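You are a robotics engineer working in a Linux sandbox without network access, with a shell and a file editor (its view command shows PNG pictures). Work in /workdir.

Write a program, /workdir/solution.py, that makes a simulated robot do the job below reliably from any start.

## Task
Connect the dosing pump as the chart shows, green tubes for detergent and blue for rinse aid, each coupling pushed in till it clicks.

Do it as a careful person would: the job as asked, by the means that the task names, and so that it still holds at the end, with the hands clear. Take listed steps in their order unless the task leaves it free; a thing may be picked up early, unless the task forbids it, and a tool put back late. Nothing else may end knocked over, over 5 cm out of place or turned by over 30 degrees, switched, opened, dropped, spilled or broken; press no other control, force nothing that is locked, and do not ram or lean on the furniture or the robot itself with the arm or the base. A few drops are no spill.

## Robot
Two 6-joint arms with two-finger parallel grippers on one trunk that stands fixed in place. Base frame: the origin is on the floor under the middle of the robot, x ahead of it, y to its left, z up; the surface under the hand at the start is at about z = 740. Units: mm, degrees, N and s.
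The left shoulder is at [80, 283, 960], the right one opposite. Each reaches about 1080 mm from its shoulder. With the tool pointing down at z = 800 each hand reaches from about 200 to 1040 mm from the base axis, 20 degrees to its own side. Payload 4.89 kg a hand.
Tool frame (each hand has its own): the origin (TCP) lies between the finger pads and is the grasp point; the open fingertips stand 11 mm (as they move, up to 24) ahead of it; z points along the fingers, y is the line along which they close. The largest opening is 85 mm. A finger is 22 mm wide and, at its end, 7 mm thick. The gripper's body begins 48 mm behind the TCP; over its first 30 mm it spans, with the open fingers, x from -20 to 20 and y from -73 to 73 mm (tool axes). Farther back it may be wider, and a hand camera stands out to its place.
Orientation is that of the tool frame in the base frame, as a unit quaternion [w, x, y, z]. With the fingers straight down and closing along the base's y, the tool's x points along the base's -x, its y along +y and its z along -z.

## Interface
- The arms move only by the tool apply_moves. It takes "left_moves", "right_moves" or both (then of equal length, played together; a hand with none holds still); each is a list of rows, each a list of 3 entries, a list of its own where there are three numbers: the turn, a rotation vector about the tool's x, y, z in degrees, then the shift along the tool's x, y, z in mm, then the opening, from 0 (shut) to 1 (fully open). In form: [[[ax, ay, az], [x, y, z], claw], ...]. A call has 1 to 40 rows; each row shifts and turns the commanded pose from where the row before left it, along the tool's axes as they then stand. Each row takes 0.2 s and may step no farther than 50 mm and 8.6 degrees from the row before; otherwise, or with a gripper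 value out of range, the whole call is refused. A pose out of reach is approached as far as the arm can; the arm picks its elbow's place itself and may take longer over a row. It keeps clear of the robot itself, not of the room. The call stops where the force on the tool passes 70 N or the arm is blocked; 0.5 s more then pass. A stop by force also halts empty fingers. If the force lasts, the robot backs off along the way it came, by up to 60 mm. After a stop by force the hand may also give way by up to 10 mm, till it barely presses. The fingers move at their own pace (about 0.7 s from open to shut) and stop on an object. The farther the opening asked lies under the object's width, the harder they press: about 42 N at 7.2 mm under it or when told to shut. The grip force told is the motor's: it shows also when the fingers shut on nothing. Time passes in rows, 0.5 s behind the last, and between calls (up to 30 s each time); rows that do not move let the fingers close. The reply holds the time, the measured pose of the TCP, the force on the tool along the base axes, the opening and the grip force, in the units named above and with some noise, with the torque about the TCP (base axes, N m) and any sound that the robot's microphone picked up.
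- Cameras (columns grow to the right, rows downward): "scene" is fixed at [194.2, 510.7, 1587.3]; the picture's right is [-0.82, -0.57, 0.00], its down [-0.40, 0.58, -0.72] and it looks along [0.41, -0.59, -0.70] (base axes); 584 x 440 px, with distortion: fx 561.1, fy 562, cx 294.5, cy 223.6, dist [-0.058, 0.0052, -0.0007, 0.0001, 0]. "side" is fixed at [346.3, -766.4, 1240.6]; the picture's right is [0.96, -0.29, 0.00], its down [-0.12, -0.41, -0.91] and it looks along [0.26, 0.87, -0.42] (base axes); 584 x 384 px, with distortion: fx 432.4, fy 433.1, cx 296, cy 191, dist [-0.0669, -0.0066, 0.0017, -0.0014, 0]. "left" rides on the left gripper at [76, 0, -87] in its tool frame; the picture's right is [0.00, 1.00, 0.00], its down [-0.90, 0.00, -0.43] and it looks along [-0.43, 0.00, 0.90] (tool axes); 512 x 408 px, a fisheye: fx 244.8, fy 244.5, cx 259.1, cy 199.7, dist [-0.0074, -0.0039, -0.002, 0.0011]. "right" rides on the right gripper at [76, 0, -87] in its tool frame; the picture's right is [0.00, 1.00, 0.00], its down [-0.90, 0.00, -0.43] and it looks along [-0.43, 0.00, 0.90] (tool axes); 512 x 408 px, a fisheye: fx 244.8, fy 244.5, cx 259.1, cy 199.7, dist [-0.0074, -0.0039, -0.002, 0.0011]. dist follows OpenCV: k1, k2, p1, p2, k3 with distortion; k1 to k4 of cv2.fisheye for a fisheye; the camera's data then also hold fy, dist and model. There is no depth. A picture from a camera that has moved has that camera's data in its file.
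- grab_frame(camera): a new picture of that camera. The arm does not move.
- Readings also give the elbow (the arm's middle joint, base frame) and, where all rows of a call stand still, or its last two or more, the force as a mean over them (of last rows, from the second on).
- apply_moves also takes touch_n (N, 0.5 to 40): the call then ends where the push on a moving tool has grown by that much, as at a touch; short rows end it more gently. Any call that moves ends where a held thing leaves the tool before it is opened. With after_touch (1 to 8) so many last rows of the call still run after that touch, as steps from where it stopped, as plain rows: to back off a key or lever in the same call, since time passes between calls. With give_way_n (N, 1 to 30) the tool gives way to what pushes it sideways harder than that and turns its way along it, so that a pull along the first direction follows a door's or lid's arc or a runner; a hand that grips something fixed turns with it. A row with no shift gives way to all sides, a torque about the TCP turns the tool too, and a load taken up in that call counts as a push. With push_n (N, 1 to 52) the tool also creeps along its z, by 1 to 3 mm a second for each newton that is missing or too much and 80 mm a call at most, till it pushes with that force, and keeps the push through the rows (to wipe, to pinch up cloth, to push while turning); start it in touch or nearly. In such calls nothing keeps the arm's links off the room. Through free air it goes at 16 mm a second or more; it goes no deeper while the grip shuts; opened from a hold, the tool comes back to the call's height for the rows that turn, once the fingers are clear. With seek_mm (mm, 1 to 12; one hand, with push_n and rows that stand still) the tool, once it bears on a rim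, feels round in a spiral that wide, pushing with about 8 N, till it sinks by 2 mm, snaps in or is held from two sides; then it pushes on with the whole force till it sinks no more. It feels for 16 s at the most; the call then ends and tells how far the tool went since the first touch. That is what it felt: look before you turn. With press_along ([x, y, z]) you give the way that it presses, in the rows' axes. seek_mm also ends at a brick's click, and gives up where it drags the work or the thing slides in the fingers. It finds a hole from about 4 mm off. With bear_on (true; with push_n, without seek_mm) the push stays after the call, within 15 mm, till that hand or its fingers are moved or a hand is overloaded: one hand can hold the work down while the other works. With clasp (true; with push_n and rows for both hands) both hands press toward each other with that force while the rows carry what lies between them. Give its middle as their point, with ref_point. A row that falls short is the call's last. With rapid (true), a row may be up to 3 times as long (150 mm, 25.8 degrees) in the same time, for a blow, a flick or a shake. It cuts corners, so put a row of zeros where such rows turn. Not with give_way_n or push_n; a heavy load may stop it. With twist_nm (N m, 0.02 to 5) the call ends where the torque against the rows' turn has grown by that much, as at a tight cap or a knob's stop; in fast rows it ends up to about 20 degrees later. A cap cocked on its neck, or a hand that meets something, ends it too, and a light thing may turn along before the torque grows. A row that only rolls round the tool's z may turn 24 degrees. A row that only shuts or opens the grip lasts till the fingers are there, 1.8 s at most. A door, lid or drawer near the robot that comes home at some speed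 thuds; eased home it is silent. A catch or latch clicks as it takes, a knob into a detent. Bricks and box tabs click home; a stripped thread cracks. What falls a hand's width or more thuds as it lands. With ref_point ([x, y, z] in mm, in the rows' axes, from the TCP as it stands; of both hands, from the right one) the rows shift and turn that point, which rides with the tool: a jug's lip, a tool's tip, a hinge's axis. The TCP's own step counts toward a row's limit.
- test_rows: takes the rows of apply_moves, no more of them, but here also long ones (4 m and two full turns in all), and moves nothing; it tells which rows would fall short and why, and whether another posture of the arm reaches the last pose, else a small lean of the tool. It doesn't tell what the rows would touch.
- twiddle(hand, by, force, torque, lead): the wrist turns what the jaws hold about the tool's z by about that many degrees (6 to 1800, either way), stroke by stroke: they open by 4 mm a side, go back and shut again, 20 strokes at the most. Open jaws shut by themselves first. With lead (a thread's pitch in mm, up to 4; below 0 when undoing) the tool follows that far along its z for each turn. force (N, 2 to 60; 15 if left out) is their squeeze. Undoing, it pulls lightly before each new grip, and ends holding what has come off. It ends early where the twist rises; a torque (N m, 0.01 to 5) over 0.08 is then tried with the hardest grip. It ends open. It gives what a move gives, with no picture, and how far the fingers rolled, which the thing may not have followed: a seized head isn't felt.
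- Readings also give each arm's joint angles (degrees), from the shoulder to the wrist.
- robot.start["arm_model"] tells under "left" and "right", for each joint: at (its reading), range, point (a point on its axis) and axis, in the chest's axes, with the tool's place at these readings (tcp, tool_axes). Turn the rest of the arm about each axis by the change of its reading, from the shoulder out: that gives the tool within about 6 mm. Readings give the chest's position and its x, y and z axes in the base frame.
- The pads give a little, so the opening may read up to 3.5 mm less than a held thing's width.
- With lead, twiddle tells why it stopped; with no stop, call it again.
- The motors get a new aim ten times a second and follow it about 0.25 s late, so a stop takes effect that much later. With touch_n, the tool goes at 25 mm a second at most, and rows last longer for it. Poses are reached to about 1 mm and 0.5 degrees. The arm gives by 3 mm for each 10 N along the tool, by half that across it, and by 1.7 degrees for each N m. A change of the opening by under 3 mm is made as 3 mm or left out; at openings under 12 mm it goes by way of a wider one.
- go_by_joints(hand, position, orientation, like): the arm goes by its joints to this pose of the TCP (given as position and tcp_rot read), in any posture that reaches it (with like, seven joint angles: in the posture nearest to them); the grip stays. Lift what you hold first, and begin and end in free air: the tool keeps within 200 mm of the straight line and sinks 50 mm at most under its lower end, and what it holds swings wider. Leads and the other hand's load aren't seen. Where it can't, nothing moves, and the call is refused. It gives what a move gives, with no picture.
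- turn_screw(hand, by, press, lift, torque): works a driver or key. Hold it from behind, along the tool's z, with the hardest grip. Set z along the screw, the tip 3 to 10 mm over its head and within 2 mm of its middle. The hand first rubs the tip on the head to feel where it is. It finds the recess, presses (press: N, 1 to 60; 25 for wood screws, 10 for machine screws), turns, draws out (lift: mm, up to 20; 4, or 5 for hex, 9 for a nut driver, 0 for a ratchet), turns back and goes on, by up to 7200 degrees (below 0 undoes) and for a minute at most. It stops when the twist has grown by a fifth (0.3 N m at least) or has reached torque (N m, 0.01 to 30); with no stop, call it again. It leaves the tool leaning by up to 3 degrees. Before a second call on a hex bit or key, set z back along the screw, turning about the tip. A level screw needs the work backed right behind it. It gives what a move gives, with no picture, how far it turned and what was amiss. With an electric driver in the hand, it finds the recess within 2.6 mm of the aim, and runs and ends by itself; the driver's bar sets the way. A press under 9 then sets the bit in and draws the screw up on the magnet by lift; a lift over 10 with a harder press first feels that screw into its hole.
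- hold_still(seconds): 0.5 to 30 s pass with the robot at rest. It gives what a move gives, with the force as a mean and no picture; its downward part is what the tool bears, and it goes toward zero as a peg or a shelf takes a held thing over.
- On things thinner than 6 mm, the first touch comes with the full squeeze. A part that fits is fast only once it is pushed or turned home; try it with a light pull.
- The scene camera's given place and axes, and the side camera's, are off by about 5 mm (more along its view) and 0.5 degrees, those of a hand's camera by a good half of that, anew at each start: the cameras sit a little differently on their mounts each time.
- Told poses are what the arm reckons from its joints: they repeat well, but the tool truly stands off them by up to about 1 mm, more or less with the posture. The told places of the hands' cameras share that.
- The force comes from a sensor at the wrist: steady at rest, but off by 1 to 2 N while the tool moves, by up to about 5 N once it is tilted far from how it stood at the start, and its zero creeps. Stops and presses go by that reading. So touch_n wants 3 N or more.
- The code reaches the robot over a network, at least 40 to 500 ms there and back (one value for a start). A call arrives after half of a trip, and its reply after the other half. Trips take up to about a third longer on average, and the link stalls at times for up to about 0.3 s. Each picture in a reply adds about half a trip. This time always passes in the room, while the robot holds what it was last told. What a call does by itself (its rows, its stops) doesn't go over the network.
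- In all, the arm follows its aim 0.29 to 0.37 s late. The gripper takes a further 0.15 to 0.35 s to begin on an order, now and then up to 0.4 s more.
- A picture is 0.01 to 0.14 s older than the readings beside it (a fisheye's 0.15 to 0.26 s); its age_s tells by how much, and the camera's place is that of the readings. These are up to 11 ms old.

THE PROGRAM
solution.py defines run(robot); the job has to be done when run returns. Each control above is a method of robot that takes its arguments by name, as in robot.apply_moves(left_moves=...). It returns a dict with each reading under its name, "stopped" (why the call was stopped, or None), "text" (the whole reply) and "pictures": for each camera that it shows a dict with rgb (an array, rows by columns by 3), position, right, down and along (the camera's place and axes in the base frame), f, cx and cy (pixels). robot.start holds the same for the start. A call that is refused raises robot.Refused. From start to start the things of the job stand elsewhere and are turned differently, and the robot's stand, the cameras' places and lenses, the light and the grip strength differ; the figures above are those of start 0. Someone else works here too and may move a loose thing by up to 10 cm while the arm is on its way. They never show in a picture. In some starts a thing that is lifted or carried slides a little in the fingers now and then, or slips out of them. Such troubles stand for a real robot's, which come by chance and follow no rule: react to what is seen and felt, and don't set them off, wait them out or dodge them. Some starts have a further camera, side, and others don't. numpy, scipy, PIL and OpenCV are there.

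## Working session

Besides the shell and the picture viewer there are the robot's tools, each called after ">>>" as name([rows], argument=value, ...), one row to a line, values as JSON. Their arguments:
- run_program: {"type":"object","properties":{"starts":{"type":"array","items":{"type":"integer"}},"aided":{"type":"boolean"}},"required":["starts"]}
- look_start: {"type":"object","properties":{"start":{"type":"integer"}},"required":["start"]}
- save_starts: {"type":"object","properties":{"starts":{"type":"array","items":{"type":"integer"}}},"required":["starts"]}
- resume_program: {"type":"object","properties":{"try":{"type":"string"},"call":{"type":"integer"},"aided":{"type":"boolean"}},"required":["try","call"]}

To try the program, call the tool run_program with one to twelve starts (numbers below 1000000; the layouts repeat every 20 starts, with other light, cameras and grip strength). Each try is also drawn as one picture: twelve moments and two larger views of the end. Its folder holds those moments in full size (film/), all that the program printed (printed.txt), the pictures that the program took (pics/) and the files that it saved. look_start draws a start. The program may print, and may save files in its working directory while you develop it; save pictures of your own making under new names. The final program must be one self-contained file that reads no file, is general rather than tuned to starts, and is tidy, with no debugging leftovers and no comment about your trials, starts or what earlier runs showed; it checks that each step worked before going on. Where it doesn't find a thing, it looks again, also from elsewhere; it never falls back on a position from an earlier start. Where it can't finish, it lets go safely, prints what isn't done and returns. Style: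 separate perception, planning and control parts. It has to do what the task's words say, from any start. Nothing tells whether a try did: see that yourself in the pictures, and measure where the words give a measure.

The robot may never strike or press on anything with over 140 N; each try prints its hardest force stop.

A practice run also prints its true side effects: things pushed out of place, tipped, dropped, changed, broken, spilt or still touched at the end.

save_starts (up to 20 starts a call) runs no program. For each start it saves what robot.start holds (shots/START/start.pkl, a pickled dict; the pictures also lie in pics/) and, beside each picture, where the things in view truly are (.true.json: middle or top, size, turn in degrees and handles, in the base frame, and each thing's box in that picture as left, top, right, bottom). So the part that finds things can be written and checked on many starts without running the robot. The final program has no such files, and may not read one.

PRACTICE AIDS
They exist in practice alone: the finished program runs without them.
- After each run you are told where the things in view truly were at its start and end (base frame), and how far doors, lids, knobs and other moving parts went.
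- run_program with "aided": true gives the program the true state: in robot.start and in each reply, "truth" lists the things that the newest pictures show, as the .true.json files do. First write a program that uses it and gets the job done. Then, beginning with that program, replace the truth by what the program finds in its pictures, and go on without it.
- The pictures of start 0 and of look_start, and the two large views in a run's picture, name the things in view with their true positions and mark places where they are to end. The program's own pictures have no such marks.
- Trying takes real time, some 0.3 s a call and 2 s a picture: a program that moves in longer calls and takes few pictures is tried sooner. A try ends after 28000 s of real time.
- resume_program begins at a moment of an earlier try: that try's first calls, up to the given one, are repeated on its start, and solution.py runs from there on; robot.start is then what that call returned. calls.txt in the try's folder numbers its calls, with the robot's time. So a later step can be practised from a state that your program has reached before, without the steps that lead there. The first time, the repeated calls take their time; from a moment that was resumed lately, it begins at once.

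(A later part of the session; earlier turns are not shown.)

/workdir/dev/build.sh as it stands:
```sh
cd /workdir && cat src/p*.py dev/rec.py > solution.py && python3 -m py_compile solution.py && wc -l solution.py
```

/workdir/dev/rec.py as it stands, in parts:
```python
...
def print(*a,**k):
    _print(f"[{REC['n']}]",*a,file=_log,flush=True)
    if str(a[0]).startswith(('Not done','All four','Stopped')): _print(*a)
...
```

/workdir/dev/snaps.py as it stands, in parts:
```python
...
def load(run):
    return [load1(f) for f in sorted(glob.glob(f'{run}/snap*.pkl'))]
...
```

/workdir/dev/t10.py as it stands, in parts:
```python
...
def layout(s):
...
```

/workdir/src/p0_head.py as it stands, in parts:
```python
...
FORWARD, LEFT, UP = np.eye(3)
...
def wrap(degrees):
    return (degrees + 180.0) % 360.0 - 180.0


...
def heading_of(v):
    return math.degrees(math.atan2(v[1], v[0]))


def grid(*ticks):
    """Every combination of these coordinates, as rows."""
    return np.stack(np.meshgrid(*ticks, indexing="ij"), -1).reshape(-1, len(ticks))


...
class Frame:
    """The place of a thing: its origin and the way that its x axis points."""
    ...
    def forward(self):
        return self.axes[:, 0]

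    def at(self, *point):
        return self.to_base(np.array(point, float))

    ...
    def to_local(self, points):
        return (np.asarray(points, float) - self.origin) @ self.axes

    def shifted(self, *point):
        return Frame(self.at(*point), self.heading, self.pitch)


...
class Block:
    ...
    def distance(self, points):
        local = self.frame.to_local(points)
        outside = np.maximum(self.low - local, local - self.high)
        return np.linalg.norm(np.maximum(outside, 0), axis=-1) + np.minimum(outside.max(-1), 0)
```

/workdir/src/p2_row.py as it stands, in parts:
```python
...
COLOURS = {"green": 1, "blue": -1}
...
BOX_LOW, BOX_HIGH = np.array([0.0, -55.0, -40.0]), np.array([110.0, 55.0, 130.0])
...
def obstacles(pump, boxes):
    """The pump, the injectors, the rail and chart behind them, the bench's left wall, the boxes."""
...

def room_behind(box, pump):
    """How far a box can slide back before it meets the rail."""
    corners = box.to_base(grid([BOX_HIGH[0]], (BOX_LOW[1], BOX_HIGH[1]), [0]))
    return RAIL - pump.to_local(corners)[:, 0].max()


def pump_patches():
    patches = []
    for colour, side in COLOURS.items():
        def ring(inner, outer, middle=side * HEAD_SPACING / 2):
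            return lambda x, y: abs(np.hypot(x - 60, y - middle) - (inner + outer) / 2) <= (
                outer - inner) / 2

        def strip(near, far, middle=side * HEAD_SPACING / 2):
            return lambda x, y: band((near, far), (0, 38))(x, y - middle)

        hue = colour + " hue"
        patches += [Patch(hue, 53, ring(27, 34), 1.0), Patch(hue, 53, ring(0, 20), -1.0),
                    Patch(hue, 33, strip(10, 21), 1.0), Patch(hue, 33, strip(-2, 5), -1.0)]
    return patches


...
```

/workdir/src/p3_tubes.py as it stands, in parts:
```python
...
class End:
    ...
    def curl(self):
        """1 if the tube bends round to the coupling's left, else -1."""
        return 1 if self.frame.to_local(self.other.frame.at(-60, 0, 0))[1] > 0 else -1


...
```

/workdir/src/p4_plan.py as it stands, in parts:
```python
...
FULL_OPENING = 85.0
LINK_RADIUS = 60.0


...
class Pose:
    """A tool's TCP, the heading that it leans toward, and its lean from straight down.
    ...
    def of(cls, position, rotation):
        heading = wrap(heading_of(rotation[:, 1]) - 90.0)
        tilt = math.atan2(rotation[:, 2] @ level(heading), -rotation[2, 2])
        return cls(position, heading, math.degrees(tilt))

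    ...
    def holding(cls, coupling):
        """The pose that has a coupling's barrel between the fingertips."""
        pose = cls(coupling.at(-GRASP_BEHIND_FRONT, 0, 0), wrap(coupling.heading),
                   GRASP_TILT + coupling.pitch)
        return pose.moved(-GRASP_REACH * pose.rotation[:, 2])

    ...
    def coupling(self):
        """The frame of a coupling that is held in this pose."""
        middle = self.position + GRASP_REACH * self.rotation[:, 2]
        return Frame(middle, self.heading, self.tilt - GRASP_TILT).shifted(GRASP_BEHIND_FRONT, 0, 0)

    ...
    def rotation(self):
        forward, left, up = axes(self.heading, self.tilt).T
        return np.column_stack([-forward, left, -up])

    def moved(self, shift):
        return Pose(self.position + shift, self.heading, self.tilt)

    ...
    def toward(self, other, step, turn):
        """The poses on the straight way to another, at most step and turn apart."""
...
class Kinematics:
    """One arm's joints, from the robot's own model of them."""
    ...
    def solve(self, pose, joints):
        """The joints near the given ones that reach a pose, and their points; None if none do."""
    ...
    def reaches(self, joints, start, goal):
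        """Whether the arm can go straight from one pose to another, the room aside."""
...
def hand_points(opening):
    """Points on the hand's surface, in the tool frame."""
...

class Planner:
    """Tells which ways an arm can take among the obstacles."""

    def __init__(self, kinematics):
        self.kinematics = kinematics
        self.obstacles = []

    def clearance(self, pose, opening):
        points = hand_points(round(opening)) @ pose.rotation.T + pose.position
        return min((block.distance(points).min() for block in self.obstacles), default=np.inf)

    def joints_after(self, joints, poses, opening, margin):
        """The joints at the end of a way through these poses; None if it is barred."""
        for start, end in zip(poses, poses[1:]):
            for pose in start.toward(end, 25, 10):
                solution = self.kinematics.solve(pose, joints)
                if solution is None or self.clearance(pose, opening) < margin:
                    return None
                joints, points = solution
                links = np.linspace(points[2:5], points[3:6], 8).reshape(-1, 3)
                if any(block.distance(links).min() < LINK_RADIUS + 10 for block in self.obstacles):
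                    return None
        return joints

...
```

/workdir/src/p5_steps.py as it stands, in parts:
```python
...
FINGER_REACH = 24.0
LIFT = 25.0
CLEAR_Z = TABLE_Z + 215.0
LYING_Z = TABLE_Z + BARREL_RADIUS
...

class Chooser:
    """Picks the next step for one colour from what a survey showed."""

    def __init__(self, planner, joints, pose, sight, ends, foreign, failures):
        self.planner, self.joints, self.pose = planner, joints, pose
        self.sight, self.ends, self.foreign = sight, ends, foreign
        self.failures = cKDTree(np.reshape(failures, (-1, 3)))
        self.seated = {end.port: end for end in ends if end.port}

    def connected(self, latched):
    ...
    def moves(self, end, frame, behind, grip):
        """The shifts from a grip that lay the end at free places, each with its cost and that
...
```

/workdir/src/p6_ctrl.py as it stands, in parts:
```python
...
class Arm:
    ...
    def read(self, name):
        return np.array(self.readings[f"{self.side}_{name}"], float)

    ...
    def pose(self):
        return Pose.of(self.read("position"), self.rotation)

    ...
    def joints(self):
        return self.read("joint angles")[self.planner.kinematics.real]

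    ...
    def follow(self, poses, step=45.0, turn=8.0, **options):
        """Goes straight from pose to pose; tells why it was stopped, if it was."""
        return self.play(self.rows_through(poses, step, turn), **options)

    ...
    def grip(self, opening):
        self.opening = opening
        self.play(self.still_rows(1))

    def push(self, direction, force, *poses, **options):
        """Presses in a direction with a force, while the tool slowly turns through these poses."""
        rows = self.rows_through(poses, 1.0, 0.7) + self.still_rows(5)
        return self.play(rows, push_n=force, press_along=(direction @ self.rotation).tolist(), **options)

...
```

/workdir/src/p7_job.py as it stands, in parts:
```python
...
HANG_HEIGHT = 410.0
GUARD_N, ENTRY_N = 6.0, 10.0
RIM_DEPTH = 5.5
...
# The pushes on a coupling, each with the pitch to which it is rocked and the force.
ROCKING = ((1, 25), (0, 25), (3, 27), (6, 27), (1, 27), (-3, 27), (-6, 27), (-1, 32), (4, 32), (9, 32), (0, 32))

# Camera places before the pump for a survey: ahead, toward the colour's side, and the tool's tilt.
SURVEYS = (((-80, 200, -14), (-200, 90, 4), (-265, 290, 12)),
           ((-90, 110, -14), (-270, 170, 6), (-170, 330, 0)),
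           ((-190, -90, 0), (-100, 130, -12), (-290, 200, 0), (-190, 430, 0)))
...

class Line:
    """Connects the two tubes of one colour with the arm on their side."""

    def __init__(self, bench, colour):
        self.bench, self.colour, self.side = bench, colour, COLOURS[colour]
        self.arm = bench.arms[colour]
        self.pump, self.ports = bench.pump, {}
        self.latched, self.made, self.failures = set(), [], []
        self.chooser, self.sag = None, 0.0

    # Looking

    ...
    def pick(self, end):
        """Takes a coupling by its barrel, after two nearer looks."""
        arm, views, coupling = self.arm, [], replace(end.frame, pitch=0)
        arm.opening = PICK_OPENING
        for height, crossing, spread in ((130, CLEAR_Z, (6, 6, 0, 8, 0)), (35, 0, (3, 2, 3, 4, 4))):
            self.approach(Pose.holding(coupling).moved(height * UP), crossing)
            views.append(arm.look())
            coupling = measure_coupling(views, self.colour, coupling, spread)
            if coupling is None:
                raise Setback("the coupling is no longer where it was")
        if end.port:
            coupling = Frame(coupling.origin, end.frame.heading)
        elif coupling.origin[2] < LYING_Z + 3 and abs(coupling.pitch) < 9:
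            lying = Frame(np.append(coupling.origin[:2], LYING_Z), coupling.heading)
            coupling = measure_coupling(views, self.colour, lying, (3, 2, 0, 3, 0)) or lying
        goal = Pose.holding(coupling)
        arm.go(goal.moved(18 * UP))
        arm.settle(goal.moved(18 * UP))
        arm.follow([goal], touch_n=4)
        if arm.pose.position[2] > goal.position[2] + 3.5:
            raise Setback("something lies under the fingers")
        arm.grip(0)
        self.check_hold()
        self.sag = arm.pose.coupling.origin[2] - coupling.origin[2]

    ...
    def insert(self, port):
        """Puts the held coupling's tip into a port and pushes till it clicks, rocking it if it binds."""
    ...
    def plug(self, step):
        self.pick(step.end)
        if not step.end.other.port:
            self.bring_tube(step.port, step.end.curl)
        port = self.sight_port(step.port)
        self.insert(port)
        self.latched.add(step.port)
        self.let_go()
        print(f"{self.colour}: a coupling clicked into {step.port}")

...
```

View /workdir/view/a.png

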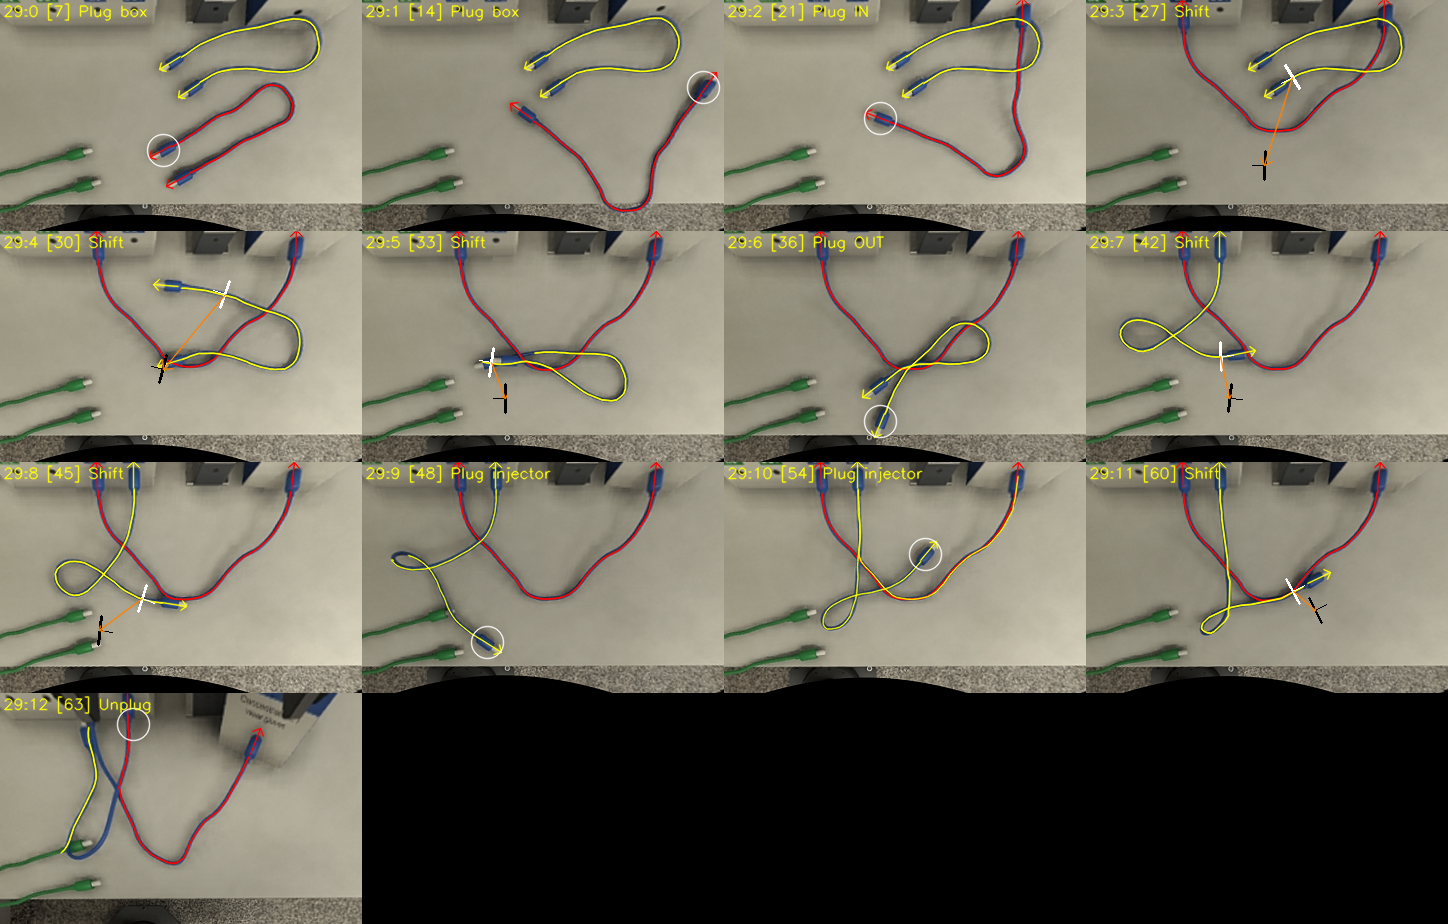

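```bash
cd /workdir && cat > dev/mv.sh <<'EOF'
r=$1; shift; for n in "$@"; do grep -A1 "^\[$n\]" runs/$r/moves.txt | grep -v '^--' | awk '/^ *err/{sub(/^ */," ");printf "%s",$0;next}{printf "\n%s",$0}' | grep "^\[$n\]" | sed -E "s/stop=stopped in row ([0-9]+) \([a-z ]*\): ([a-z ]{0,34})[^[]*/STOP \1 \2/;s/stop=None//;s/'//g;s/ \[\]//;s/ T=\[[^]]*\]//;s/  +/ /g" | cut -c1-210; done
EOF
sh dev/mv.sh 012_start29 30 63 64 65 | head -30; sh dev/mv.sh 012_start29 97 | head -6
```

```text
[30] t=332.2 right n=16 {} p=[ 504.7 -271.1 954.4] h=118.9 tilt=-0.3 F=[ 0.2 -0.8 0.3] w=29.9 err [ 0.8 -0.4 -0.6]
[30] t=340.0 right n=4 {touch_n: 6.0} p=[ 503.9 -270.4 779.4] h=119.3 tilt=-0.1 F=[ 0.5 -0.2 0.1] w=29.9 err [0. 0.3 0.4]
[30] t=341.6 right n=1 {touch_n: 4} p=[ 503.7 -270.9 763.9] h=119.3 tilt=-0.1 F=[0.6 0.1 0.2] w=29.9 err [-0.2 -0.2 -0.1]
[30] t=343.9 right n=1 {} p=[ 503.6 -270.9 764.3] h=119.4 tilt=0.1 F=[ 0.4 -0.5 0.2] w=7.9 
[30] t=349.8 right n=5 {touch_n: 6.0} p=[ 416.6 -243.8 789.2] h=100.0 tilt=0.0 F=[2.4 0.3 0.2] w=7.9 STOP 4 the force on the tool changed by a[] err [ 54.6 -17.6 0.2]
[30] t=351.8 right n=1 {touch_n: 6.0} p=[ 418.1 -243.9 769.3] h=100.4 tilt=0.2 F=[4.5 0. 1.5] w=7.9 STOP 1 the force on the tool changed by a[] err [ 1.5 -0.1 3.3]
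[30] t=354.1 right n=1 {} p=[ 419.4 -243.9 770.2] h=100.4 tilt=0.2 F=[ 3.5 -1. 0.2] w=31.0 
[30] t=356.7 right n=2 {touch_n: 12.0} p=[ 417. -243.8 813.4] h=100.4 tilt=-0.0 F=[ 0.1 -0.7 0.1] w=29.5 err [-2.4 0.3 -1.8]
[30] t=358.6 right n=5 {} p=[ 417.4 -243.5 954.7] h=100.4 tilt=-0.2 F=[ 0.3 -0.6 0.1] w=29.5 err [ 0.4 0.3 -0.3]
[30] t=362.4 right n=14 {} p=[ 562.2 -270.6 957.6] h=0.6 tilt=-14.1 F=[ 0.1 -0.4 0.9] w=85.3 err [-0.2 0.2 0.1]
[63] t=825.2 right n=10 {} p=[ 420.2 -271.2 954.9] h=-62.8 tilt=-0.1 F=[ 1.2 -1.4 -0.3] w=29.5 err [-0.1 0.7 -0.1]
[63] t=833.1 right n=4 {touch_n: 6.0} p=[ 420.5 -272.2 779.2] h=-62.7 tilt=-0.2 F=[ 1.2 -0.4 -0.2] w=29.5 err [ 0.2 -0.3 0.2]
[63] t=834.6 right n=1 {touch_n: 4} p=[ 420.6 -272.1 763.8] h=-62.1 tilt=0.3 F=[ 1.4 -0.8 0.1] w=29.5 err [ 0.3 -0.2 -0.2]
[63] t=840.5 right n=1 {} p=[ 420.9 -272.1 764.3] h=-62.1 tilt=0.4 F=[ 1.9 -1.5 1.5] w=8.6 
[63] t=843.8 right n=3 {touch_n: 6.0} p=[ 402.7 -293.2 789. ] h=-63.2 tilt=-0.2 F=[ 5.7 1. -0.6] w=8.6 STOP 3 the force on the tool changed by a[] err [13.3 14.1 0. ]
[63] t=845.6 right n=1 {touch_n: 6.0} p=[ 403.7 -292.8 766.8] h=-63.0 tilt=-0.1 F=[7.9 1.6 1.8] w=9.4 err [1. 0.4 0.8]
[63] t=848.0 right n=1 {} p=[ 404.5 -293. 767.3] h=-63.2 tilt=-0.1 F=[ 1.6 -0.3 -0.4] w=29.9 
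[63] t=850.7 right n=1 {touch_n: 12.0} p=[ 402.6 -293.2 810.5] h=-63.2 tilt=-0.2 F=[ 1.7 -0.2 -1.1] w=29.9 err [-1.9 -0.1 -1.8]
[63] t=852.8 right n=5 {} p=[ 405.9 -288.2 947.2] h=-63.3 tilt=0.1 F=[ 20.6 16.5 -24.4] w=33.5 err [ 3.3 5. -7.8]
[63] t=853.9 right n=1 {} p=[ 398.7 -297.3 962.4] h=-62.8 tilt=-0.4 F=[ 1.1 -0.9 -0.4] w=29.5 err [-3.9 -4.1 7.4]
[63] t=854.9 right n=1 {} p=[ 399.1 -297.1 962.5] h=-62.8 tilt=-0.4 F=[ 1.3 -0.3 0.3] w=29.5 
[63] t=857.8 right n=10 {} p=[ 551.9 -180.7 957.3] h=0.5 tilt=-14.0 F=[ 1.3 -0.8 0. ] w=85.3 err [ 0.2 0.1 -0.2]
[64] t=861.3 right n=5 {} p=[ 403.7 -242.2 981.7] h=0.5 tilt=6.1 F=[ 1.2 -0.7 0.1] w=85.3 err [-0.4 -0.2 -0. ]
[65] t=865.2 right n=6 {} p=[ 496.5 -401.8 973.6] h=0.6 tilt=-0.1 F=[ 1. -1. 0.2] w=85.3 err [-0.2 -0.5 0.3]
[97] t=1246.5 right n=1 {touch_n: 6.0} p=[ 537.3 -271.1 797.7] h=0.7 tilt=27.9 F=[ 1.9 0. -0.8] w=16.9 STOP 1 the force on the tool changed by a[] err [-8. 0.1 -0.4]
[97] t=1250.6 right n=7 {touch_n: 6.0} p=[ 470.5 -251.8 806.1] h=-39.7 tilt=28.0 F=[ 0.9 0. -0.7] w=16.9 err [-0.2 -0.2 -0. ]
[97] t=1253.3 right n=1 {touch_n: 6.0} p=[ 470.8 -251.9 768.7] h=-39.7 tilt=28.0 F=[ 1.5 -0.3 0.9] w=16.9 STOP 1 the force on the tool changed by a[] err [ 0.3 -0.1 2.7]
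[97] t=1255.0 right n=1 {} p=[ 470.9 -251.8 768.8] h=-39.7 tilt=28.0 F=[ 1.1 -0.2 -0.2] w=30.2 
[97] t=1257.6 right n=2 {touch_n: 12.0} p=[ 454. -238.3 808.2] h=-39.7 tilt=28.1 F=[ 1.4 -0.4 -0.8] w=30.2 err [-0.6 0. -0.3]
[97] t=1259.5 right n=5 {} p=[ 454.3 -238.4 955.4] h=-39.7 tilt=28.0 F=[ 1.3 0.1 -0.4] w=30.2 err [ 0.3 -0.1 0.4]
```

```bash
cd /workdir && python3 - <<'EOF'
def sub(p,old,new,n=1):
    s=open(p).read();assert s.count(old)>=1,(p,old);open(p,'w').write(s.replace(old,new) if n==0 else s.replace(old,new,n))
def cut(p,a,b,new=''):
    s=open(p).read();i=s.index(a);j=s.index(b,i);open(p,'w').write(s[:i]+new+s[j:])
sub('src/p3_tubes.py','''        return 1 if self.frame.to_local(self.other.frame.at(-60, 0, 0))[1] > 0 else -1
''','''        steps = np.diff(np.vstack([self.frame.origin, self.path]), axis=0)
        return 1 if wrap(np.diff([heading_of(step) for step in steps])).sum() < 0 else -1
''')
cut('src/p2_row.py','def room_behind','def pump_patches')
sub('src/p0_head.py','''        return np.linalg.norm(np.maximum(outside, 0), axis=-1) + np.minimum(outside.max(-1), 0)
''','''        return np.linalg.norm(np.maximum(outside, 0), axis=-1) + np.minimum(outside.max(-1), 0)


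class Balls:
    """A solid made of equal balls."""

    def __init__(self, centres, radius):
        self.centres, self.radius = cKDTree(centres), radius

    def distance(self, points):
        return self.centres.query(points)[0] - self.radius
''')
sub('src/p4_plan.py','''class Planner:
''','''def hand_at(pose, opening):
    return hand_points(round(opening)) @ pose.rotation.T + pose.position


def links_through(points):
    """Points along the forearm and the wrist, from the points of the joints."""
    return np.linspace(points[2:5], points[3:6], 10).reshape(-1, 3)


class Planner:
''')
sub('src/p4_plan.py','''        points = hand_points(round(opening)) @ pose.rotation.T + pose.position
        return min((block.distance(points).min() for block in self.obstacles), default=np.inf)
''','''        points = hand_at(pose, opening)
        return min((solid.distance(points).min() for solid in self.obstacles), default=np.inf)

    def room_taken(self, joints, poses, opening):
        """The solids that this arm fills at these nearby poses."""
        solutions = filter(None, (self.kinematics.solve(pose, joints) for pose in poses))
        return [Balls(np.vstack([hand_at(pose, opening) for pose in poses]), 0),
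                *(Balls(links_through(points), LINK_RADIUS) for _, points in solutions)]
''')
sub('src/p4_plan.py','''                links = np.linspace(points[2:5], points[3:6], 8).reshape(-1, 3)
                if any(block.distance(links).min() < LINK_RADIUS + 10 for block in self.obstacles):
''','''                links = links_through(points)
                if any(solid.distance(links).min() < LINK_CLEARANCE for solid in self.obstacles):
''')
sub('src/p4_plan.py','LINK_RADIUS = 60.0\n','LINK_RADIUS, LINK_CLEARANCE = 45.0, 70.0\n')
sub('src/p4_plan.py','''    def __init__(self, kinematics):
        self.kinematics = kinematics
        self.obstacles = []
''','''    def __init__(self, kinematics, obstacles=()):
        self.kinematics, self.obstacles = kinematics, obstacles
''')
sub('src/p5_steps.py','''class Chooser:
''','''def way_onto_box(planner, joints, start, box, side, other_arm):
    """A way for the far hand, shut, to just over a box's top, as wide of the other arm as may be;
    None if there is none."""
    wary = Planner(planner.kinematics, [*planner.obstacles, *other_arm])
    goals = []
    for x, heading, tilt in grid((30, 55, 80), (60, 75, 90), (45, 60)):
        tips = Pose(box.at(x, -22 * side, BOX_HIGH[2] + HOVER + 10), side * heading, tilt)
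        goals.append(tips.moved(-FINGER_REACH * tips.rotation[:, 2]))
    beside = Planner(planner.kinematics, other_arm)
    for goal in sorted(goals, key=lambda goal: -beside.clearance(goal, 0)):
        route = wary.clearance(goal, 0) > 8 and wary.route(joints, start, goal, 0, CLEAR_Z)
        if route:
            return route[0]
    return None


class Chooser:
''')
sub('src/p5_steps.py','LIFT = 25.0\n','LIFT, HOVER = 25.0, 22.0\n')
sub('src/p7_job.py','''

class Line:
''','''
    @contextlib.contextmanager
    def box_held(self, colour):
        """Meanwhile the other hand presses this colour's box on the bench, if it can get there."""
        arm, box = self.arms[colour], self.boxes[colour]
        helper = next(other for other in self.arms.values() if other is not arm)
        taken = arm.planner.room_taken(arm.joints, [arm.pose, Pose.holding(box)], arm.width)
        parked = helper.pose
        way = way_onto_box(helper.planner, helper.joints, parked, box, COLOURS[colour], taken)
        if way is None:
            yield
            return
        helper.grip(0)
        try:
            with contextlib.suppress(Setback):
                helper.go(*way)
                if helper.follow([way[-1].moved(-(HOVER + 10) * UP)], touch_n=4):
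                    helper.push(-UP, HOLD_N, bear_on=True)
            yield
        finally:
            helper.follow([*way[::-1], parked])


class Line:
''')
sub('src/p7_job.py','GUARD_N, ENTRY_N = 6.0, 10.0','GUARD_N, ENTRY_N, HOLD_N = 6.0, 10.0, 22.0')
sub('src/p7_job.py','''        self.insert(port)
        self.latched.add(step.port)
''','''        with self.bench.box_held(self.colour) if step.port == "box" else contextlib.nullcontext():
            self.insert(port)
        self.latched.add(step.port)
''')
cut('src/p7_job.py','ROCKING = (','\n\n# Camera','ROCKING = ((1, 25), (0, 25), (3.5, 27), (-3.5, 27), (7, 27), (-7, 27), (0, 32), (4, 32), (-4, 32))')
sub('src/p7_job.py','''        elif coupling.origin[2] < LYING_Z + 3 and abs(coupling.pitch) < 9:''','''        elif coupling.origin[2] < LYING_Z + 2 and -2.5 < coupling.pitch < 5.5:''')
s=open('dev/rec.py').read()
s+='''_wob=way_onto_box
def way_onto_box(*a):
    t=time.process_time();w=_wob(*a)
    print('  HOLD',w and (a[3].to_local(w[-1].position).round().tolist(),w[-1].heading,w[-1].tilt,round(Planner(None,a[5]).clearance(w[-1],0)),len(w)),round(time.process_time()-t,1));return w
'''
open('dev/rec.py','w').write(s)
EOF
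cat > dev/t16.py <<'EOF'
import sys;sys.path.insert(0,'dev')
from t10 import *
for s in range(20):
    B=layout(s);st=pickle.load(open(f'shots/{s}/start.pkl','rb'))
    pump=Frame((B['green'].origin+B['blue'].origin)/2,heading_of(B['green'].origin-B['blue'].origin)-90).shifted(30,0,0)
    out=[]
    for col,side in COLOURS.items():
        me,ot=('left','right') if side>0 else ('right','left')
        K={h:Kinematics(st,h) for h in (me,ot)}
        def go(h,goal):
            k=K[h];j=np.array(st[h+'_joint angles'])[k.real];t,R,_,_=k.forward(j)
            for p in Pose.of(t,R).toward(goal,60,15): j=k.solve(p,j)[0]
            return j
        box=B[col];p=Pose.holding(box.shifted(-42,0,0));park=Pose(pump.at(-190,-side*410,320),pump.heading);O=obstacles(pump,B.values())
        taken=Planner(K[me],O).room_taken(go(me,p),[p,Pose.holding(box)],16);t=time.time()
        w=way_onto_box(Planner(K[ot],O),go(ot,park),park,box,side,taken)
        out.append(w and (int(box.to_local(w[-1].position)[0]),int(w[-1].heading),int(w[-1].tilt),round(Planner(None,taken).clearance(w[-1],0)),len(w),round(time.time()-t,1)))
    print(s,*out)
EOF
python3 dev/t16.py
```

```text
0 (74, 90, 60, 65, 3, 1.7) (81, -90, 60, 95, 3, 0.2)
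1 (81, 90, 60, 95, 3, 0.2) (50, -90, 60, 54, 3, 3.6)
2 (72, 90, 45, 56, 3, 0.2) (86, -90, 45, 99, 3, 0.2)
3 (77, 90, 45, 81, 3, 0.2) (52, -90, 60, 58, 3, 1.0)
4 (79, 90, 45, 86, 3, 0.1) (76, -90, 45, 78, 3, 0.1)
5 (49, 75, 60, 49, 3, 9.5) (69, -75, 60, 50, 3, 4.7)
6 (75, 75, 45, 70, 3, 0.2) (65, -60, 60, 31, 3, 7.5)
7 (78, 90, 45, 84, 3, 0.2) (81, -90, 60, 95, 3, 0.2)
8 (80, 90, 45, 88, 3, 1.6) (75, -90, 45, 74, 3, 0.1)
9 (82, 90, 60, 95, 3, 0.1) (78, -90, 45, 85, 3, 0.2)
10 (80, 90, 60, 89, 3, 0.2) (74, -75, 60, 65, 3, 0.9)
11 (82, 90, 45, 96, 3, 0.2) (82, -90, 60, 95, 3, 0.2)
12 (72, 75, 45, 56, 3, 0.2) (78, -90, 45, 85, 3, 0.2)
13 (81, 90, 60, 94, 3, 0.1) (75, -90, 60, 70, 3, 1.1)
14 (80, 90, 60, 89, 3, 0.1) (85, -90, 45, 99, 3, 0.1)
15 (79, 90, 45, 88, 3, 0.2) (72, -75, 45, 60, 3, 0.2)
16 (84, 90, 45, 98, 3, 0.2) (78, -90, 45, 84, 3, 0.2)
17 (42, 60, 60, 19, 3, 16.1) (71, -75, 45, 52, 3, 0.2)
18 (71, 90, 45, 54, 3, 0.2) (78, -90, 45, 85, 3, 0.2)
19 (52, 90, 60, 59, 3, 1.4) (42, -60, 60, 19, 3, 10.0)
```

```bash
cd /workdir && python3 - <<'EOF'
p='src/p5_steps.py';s=open(p).read()
s=s.replace('''        route = wary.clearance(goal, 0) > 8 and wary.route(joints, start, goal, 0, CLEAR_Z)
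        if route:
            return route[0]
''','''        if wary.clearance(goal, 0) > 8 and planner.kinematics.reaches(joints, start, goal):
            route = wary.route(joints, start, goal, 0, CLEAR_Z)
            if route:
                return route[0]
''')
open(p,'w').write(s)
EOF
python3 dev/t16.py | sed -n '6,7p;18p;20p'; sh dev/build.sh
```

```text
5 (49, 75, 60, 49, 3, 0.2) (69, -75, 60, 50, 3, 0.2)
6 (75, 75, 45, 70, 3, 0.1) (65, -60, 60, 31, 3, 0.3)
17 (42, 60, 60, 19, 3, 0.3) (71, -75, 45, 52, 3, 0.2)
19 (52, 90, 60, 59, 3, 0.2) (42, -60, 60, 19, 3, 0.2)
1715 solution.py
```

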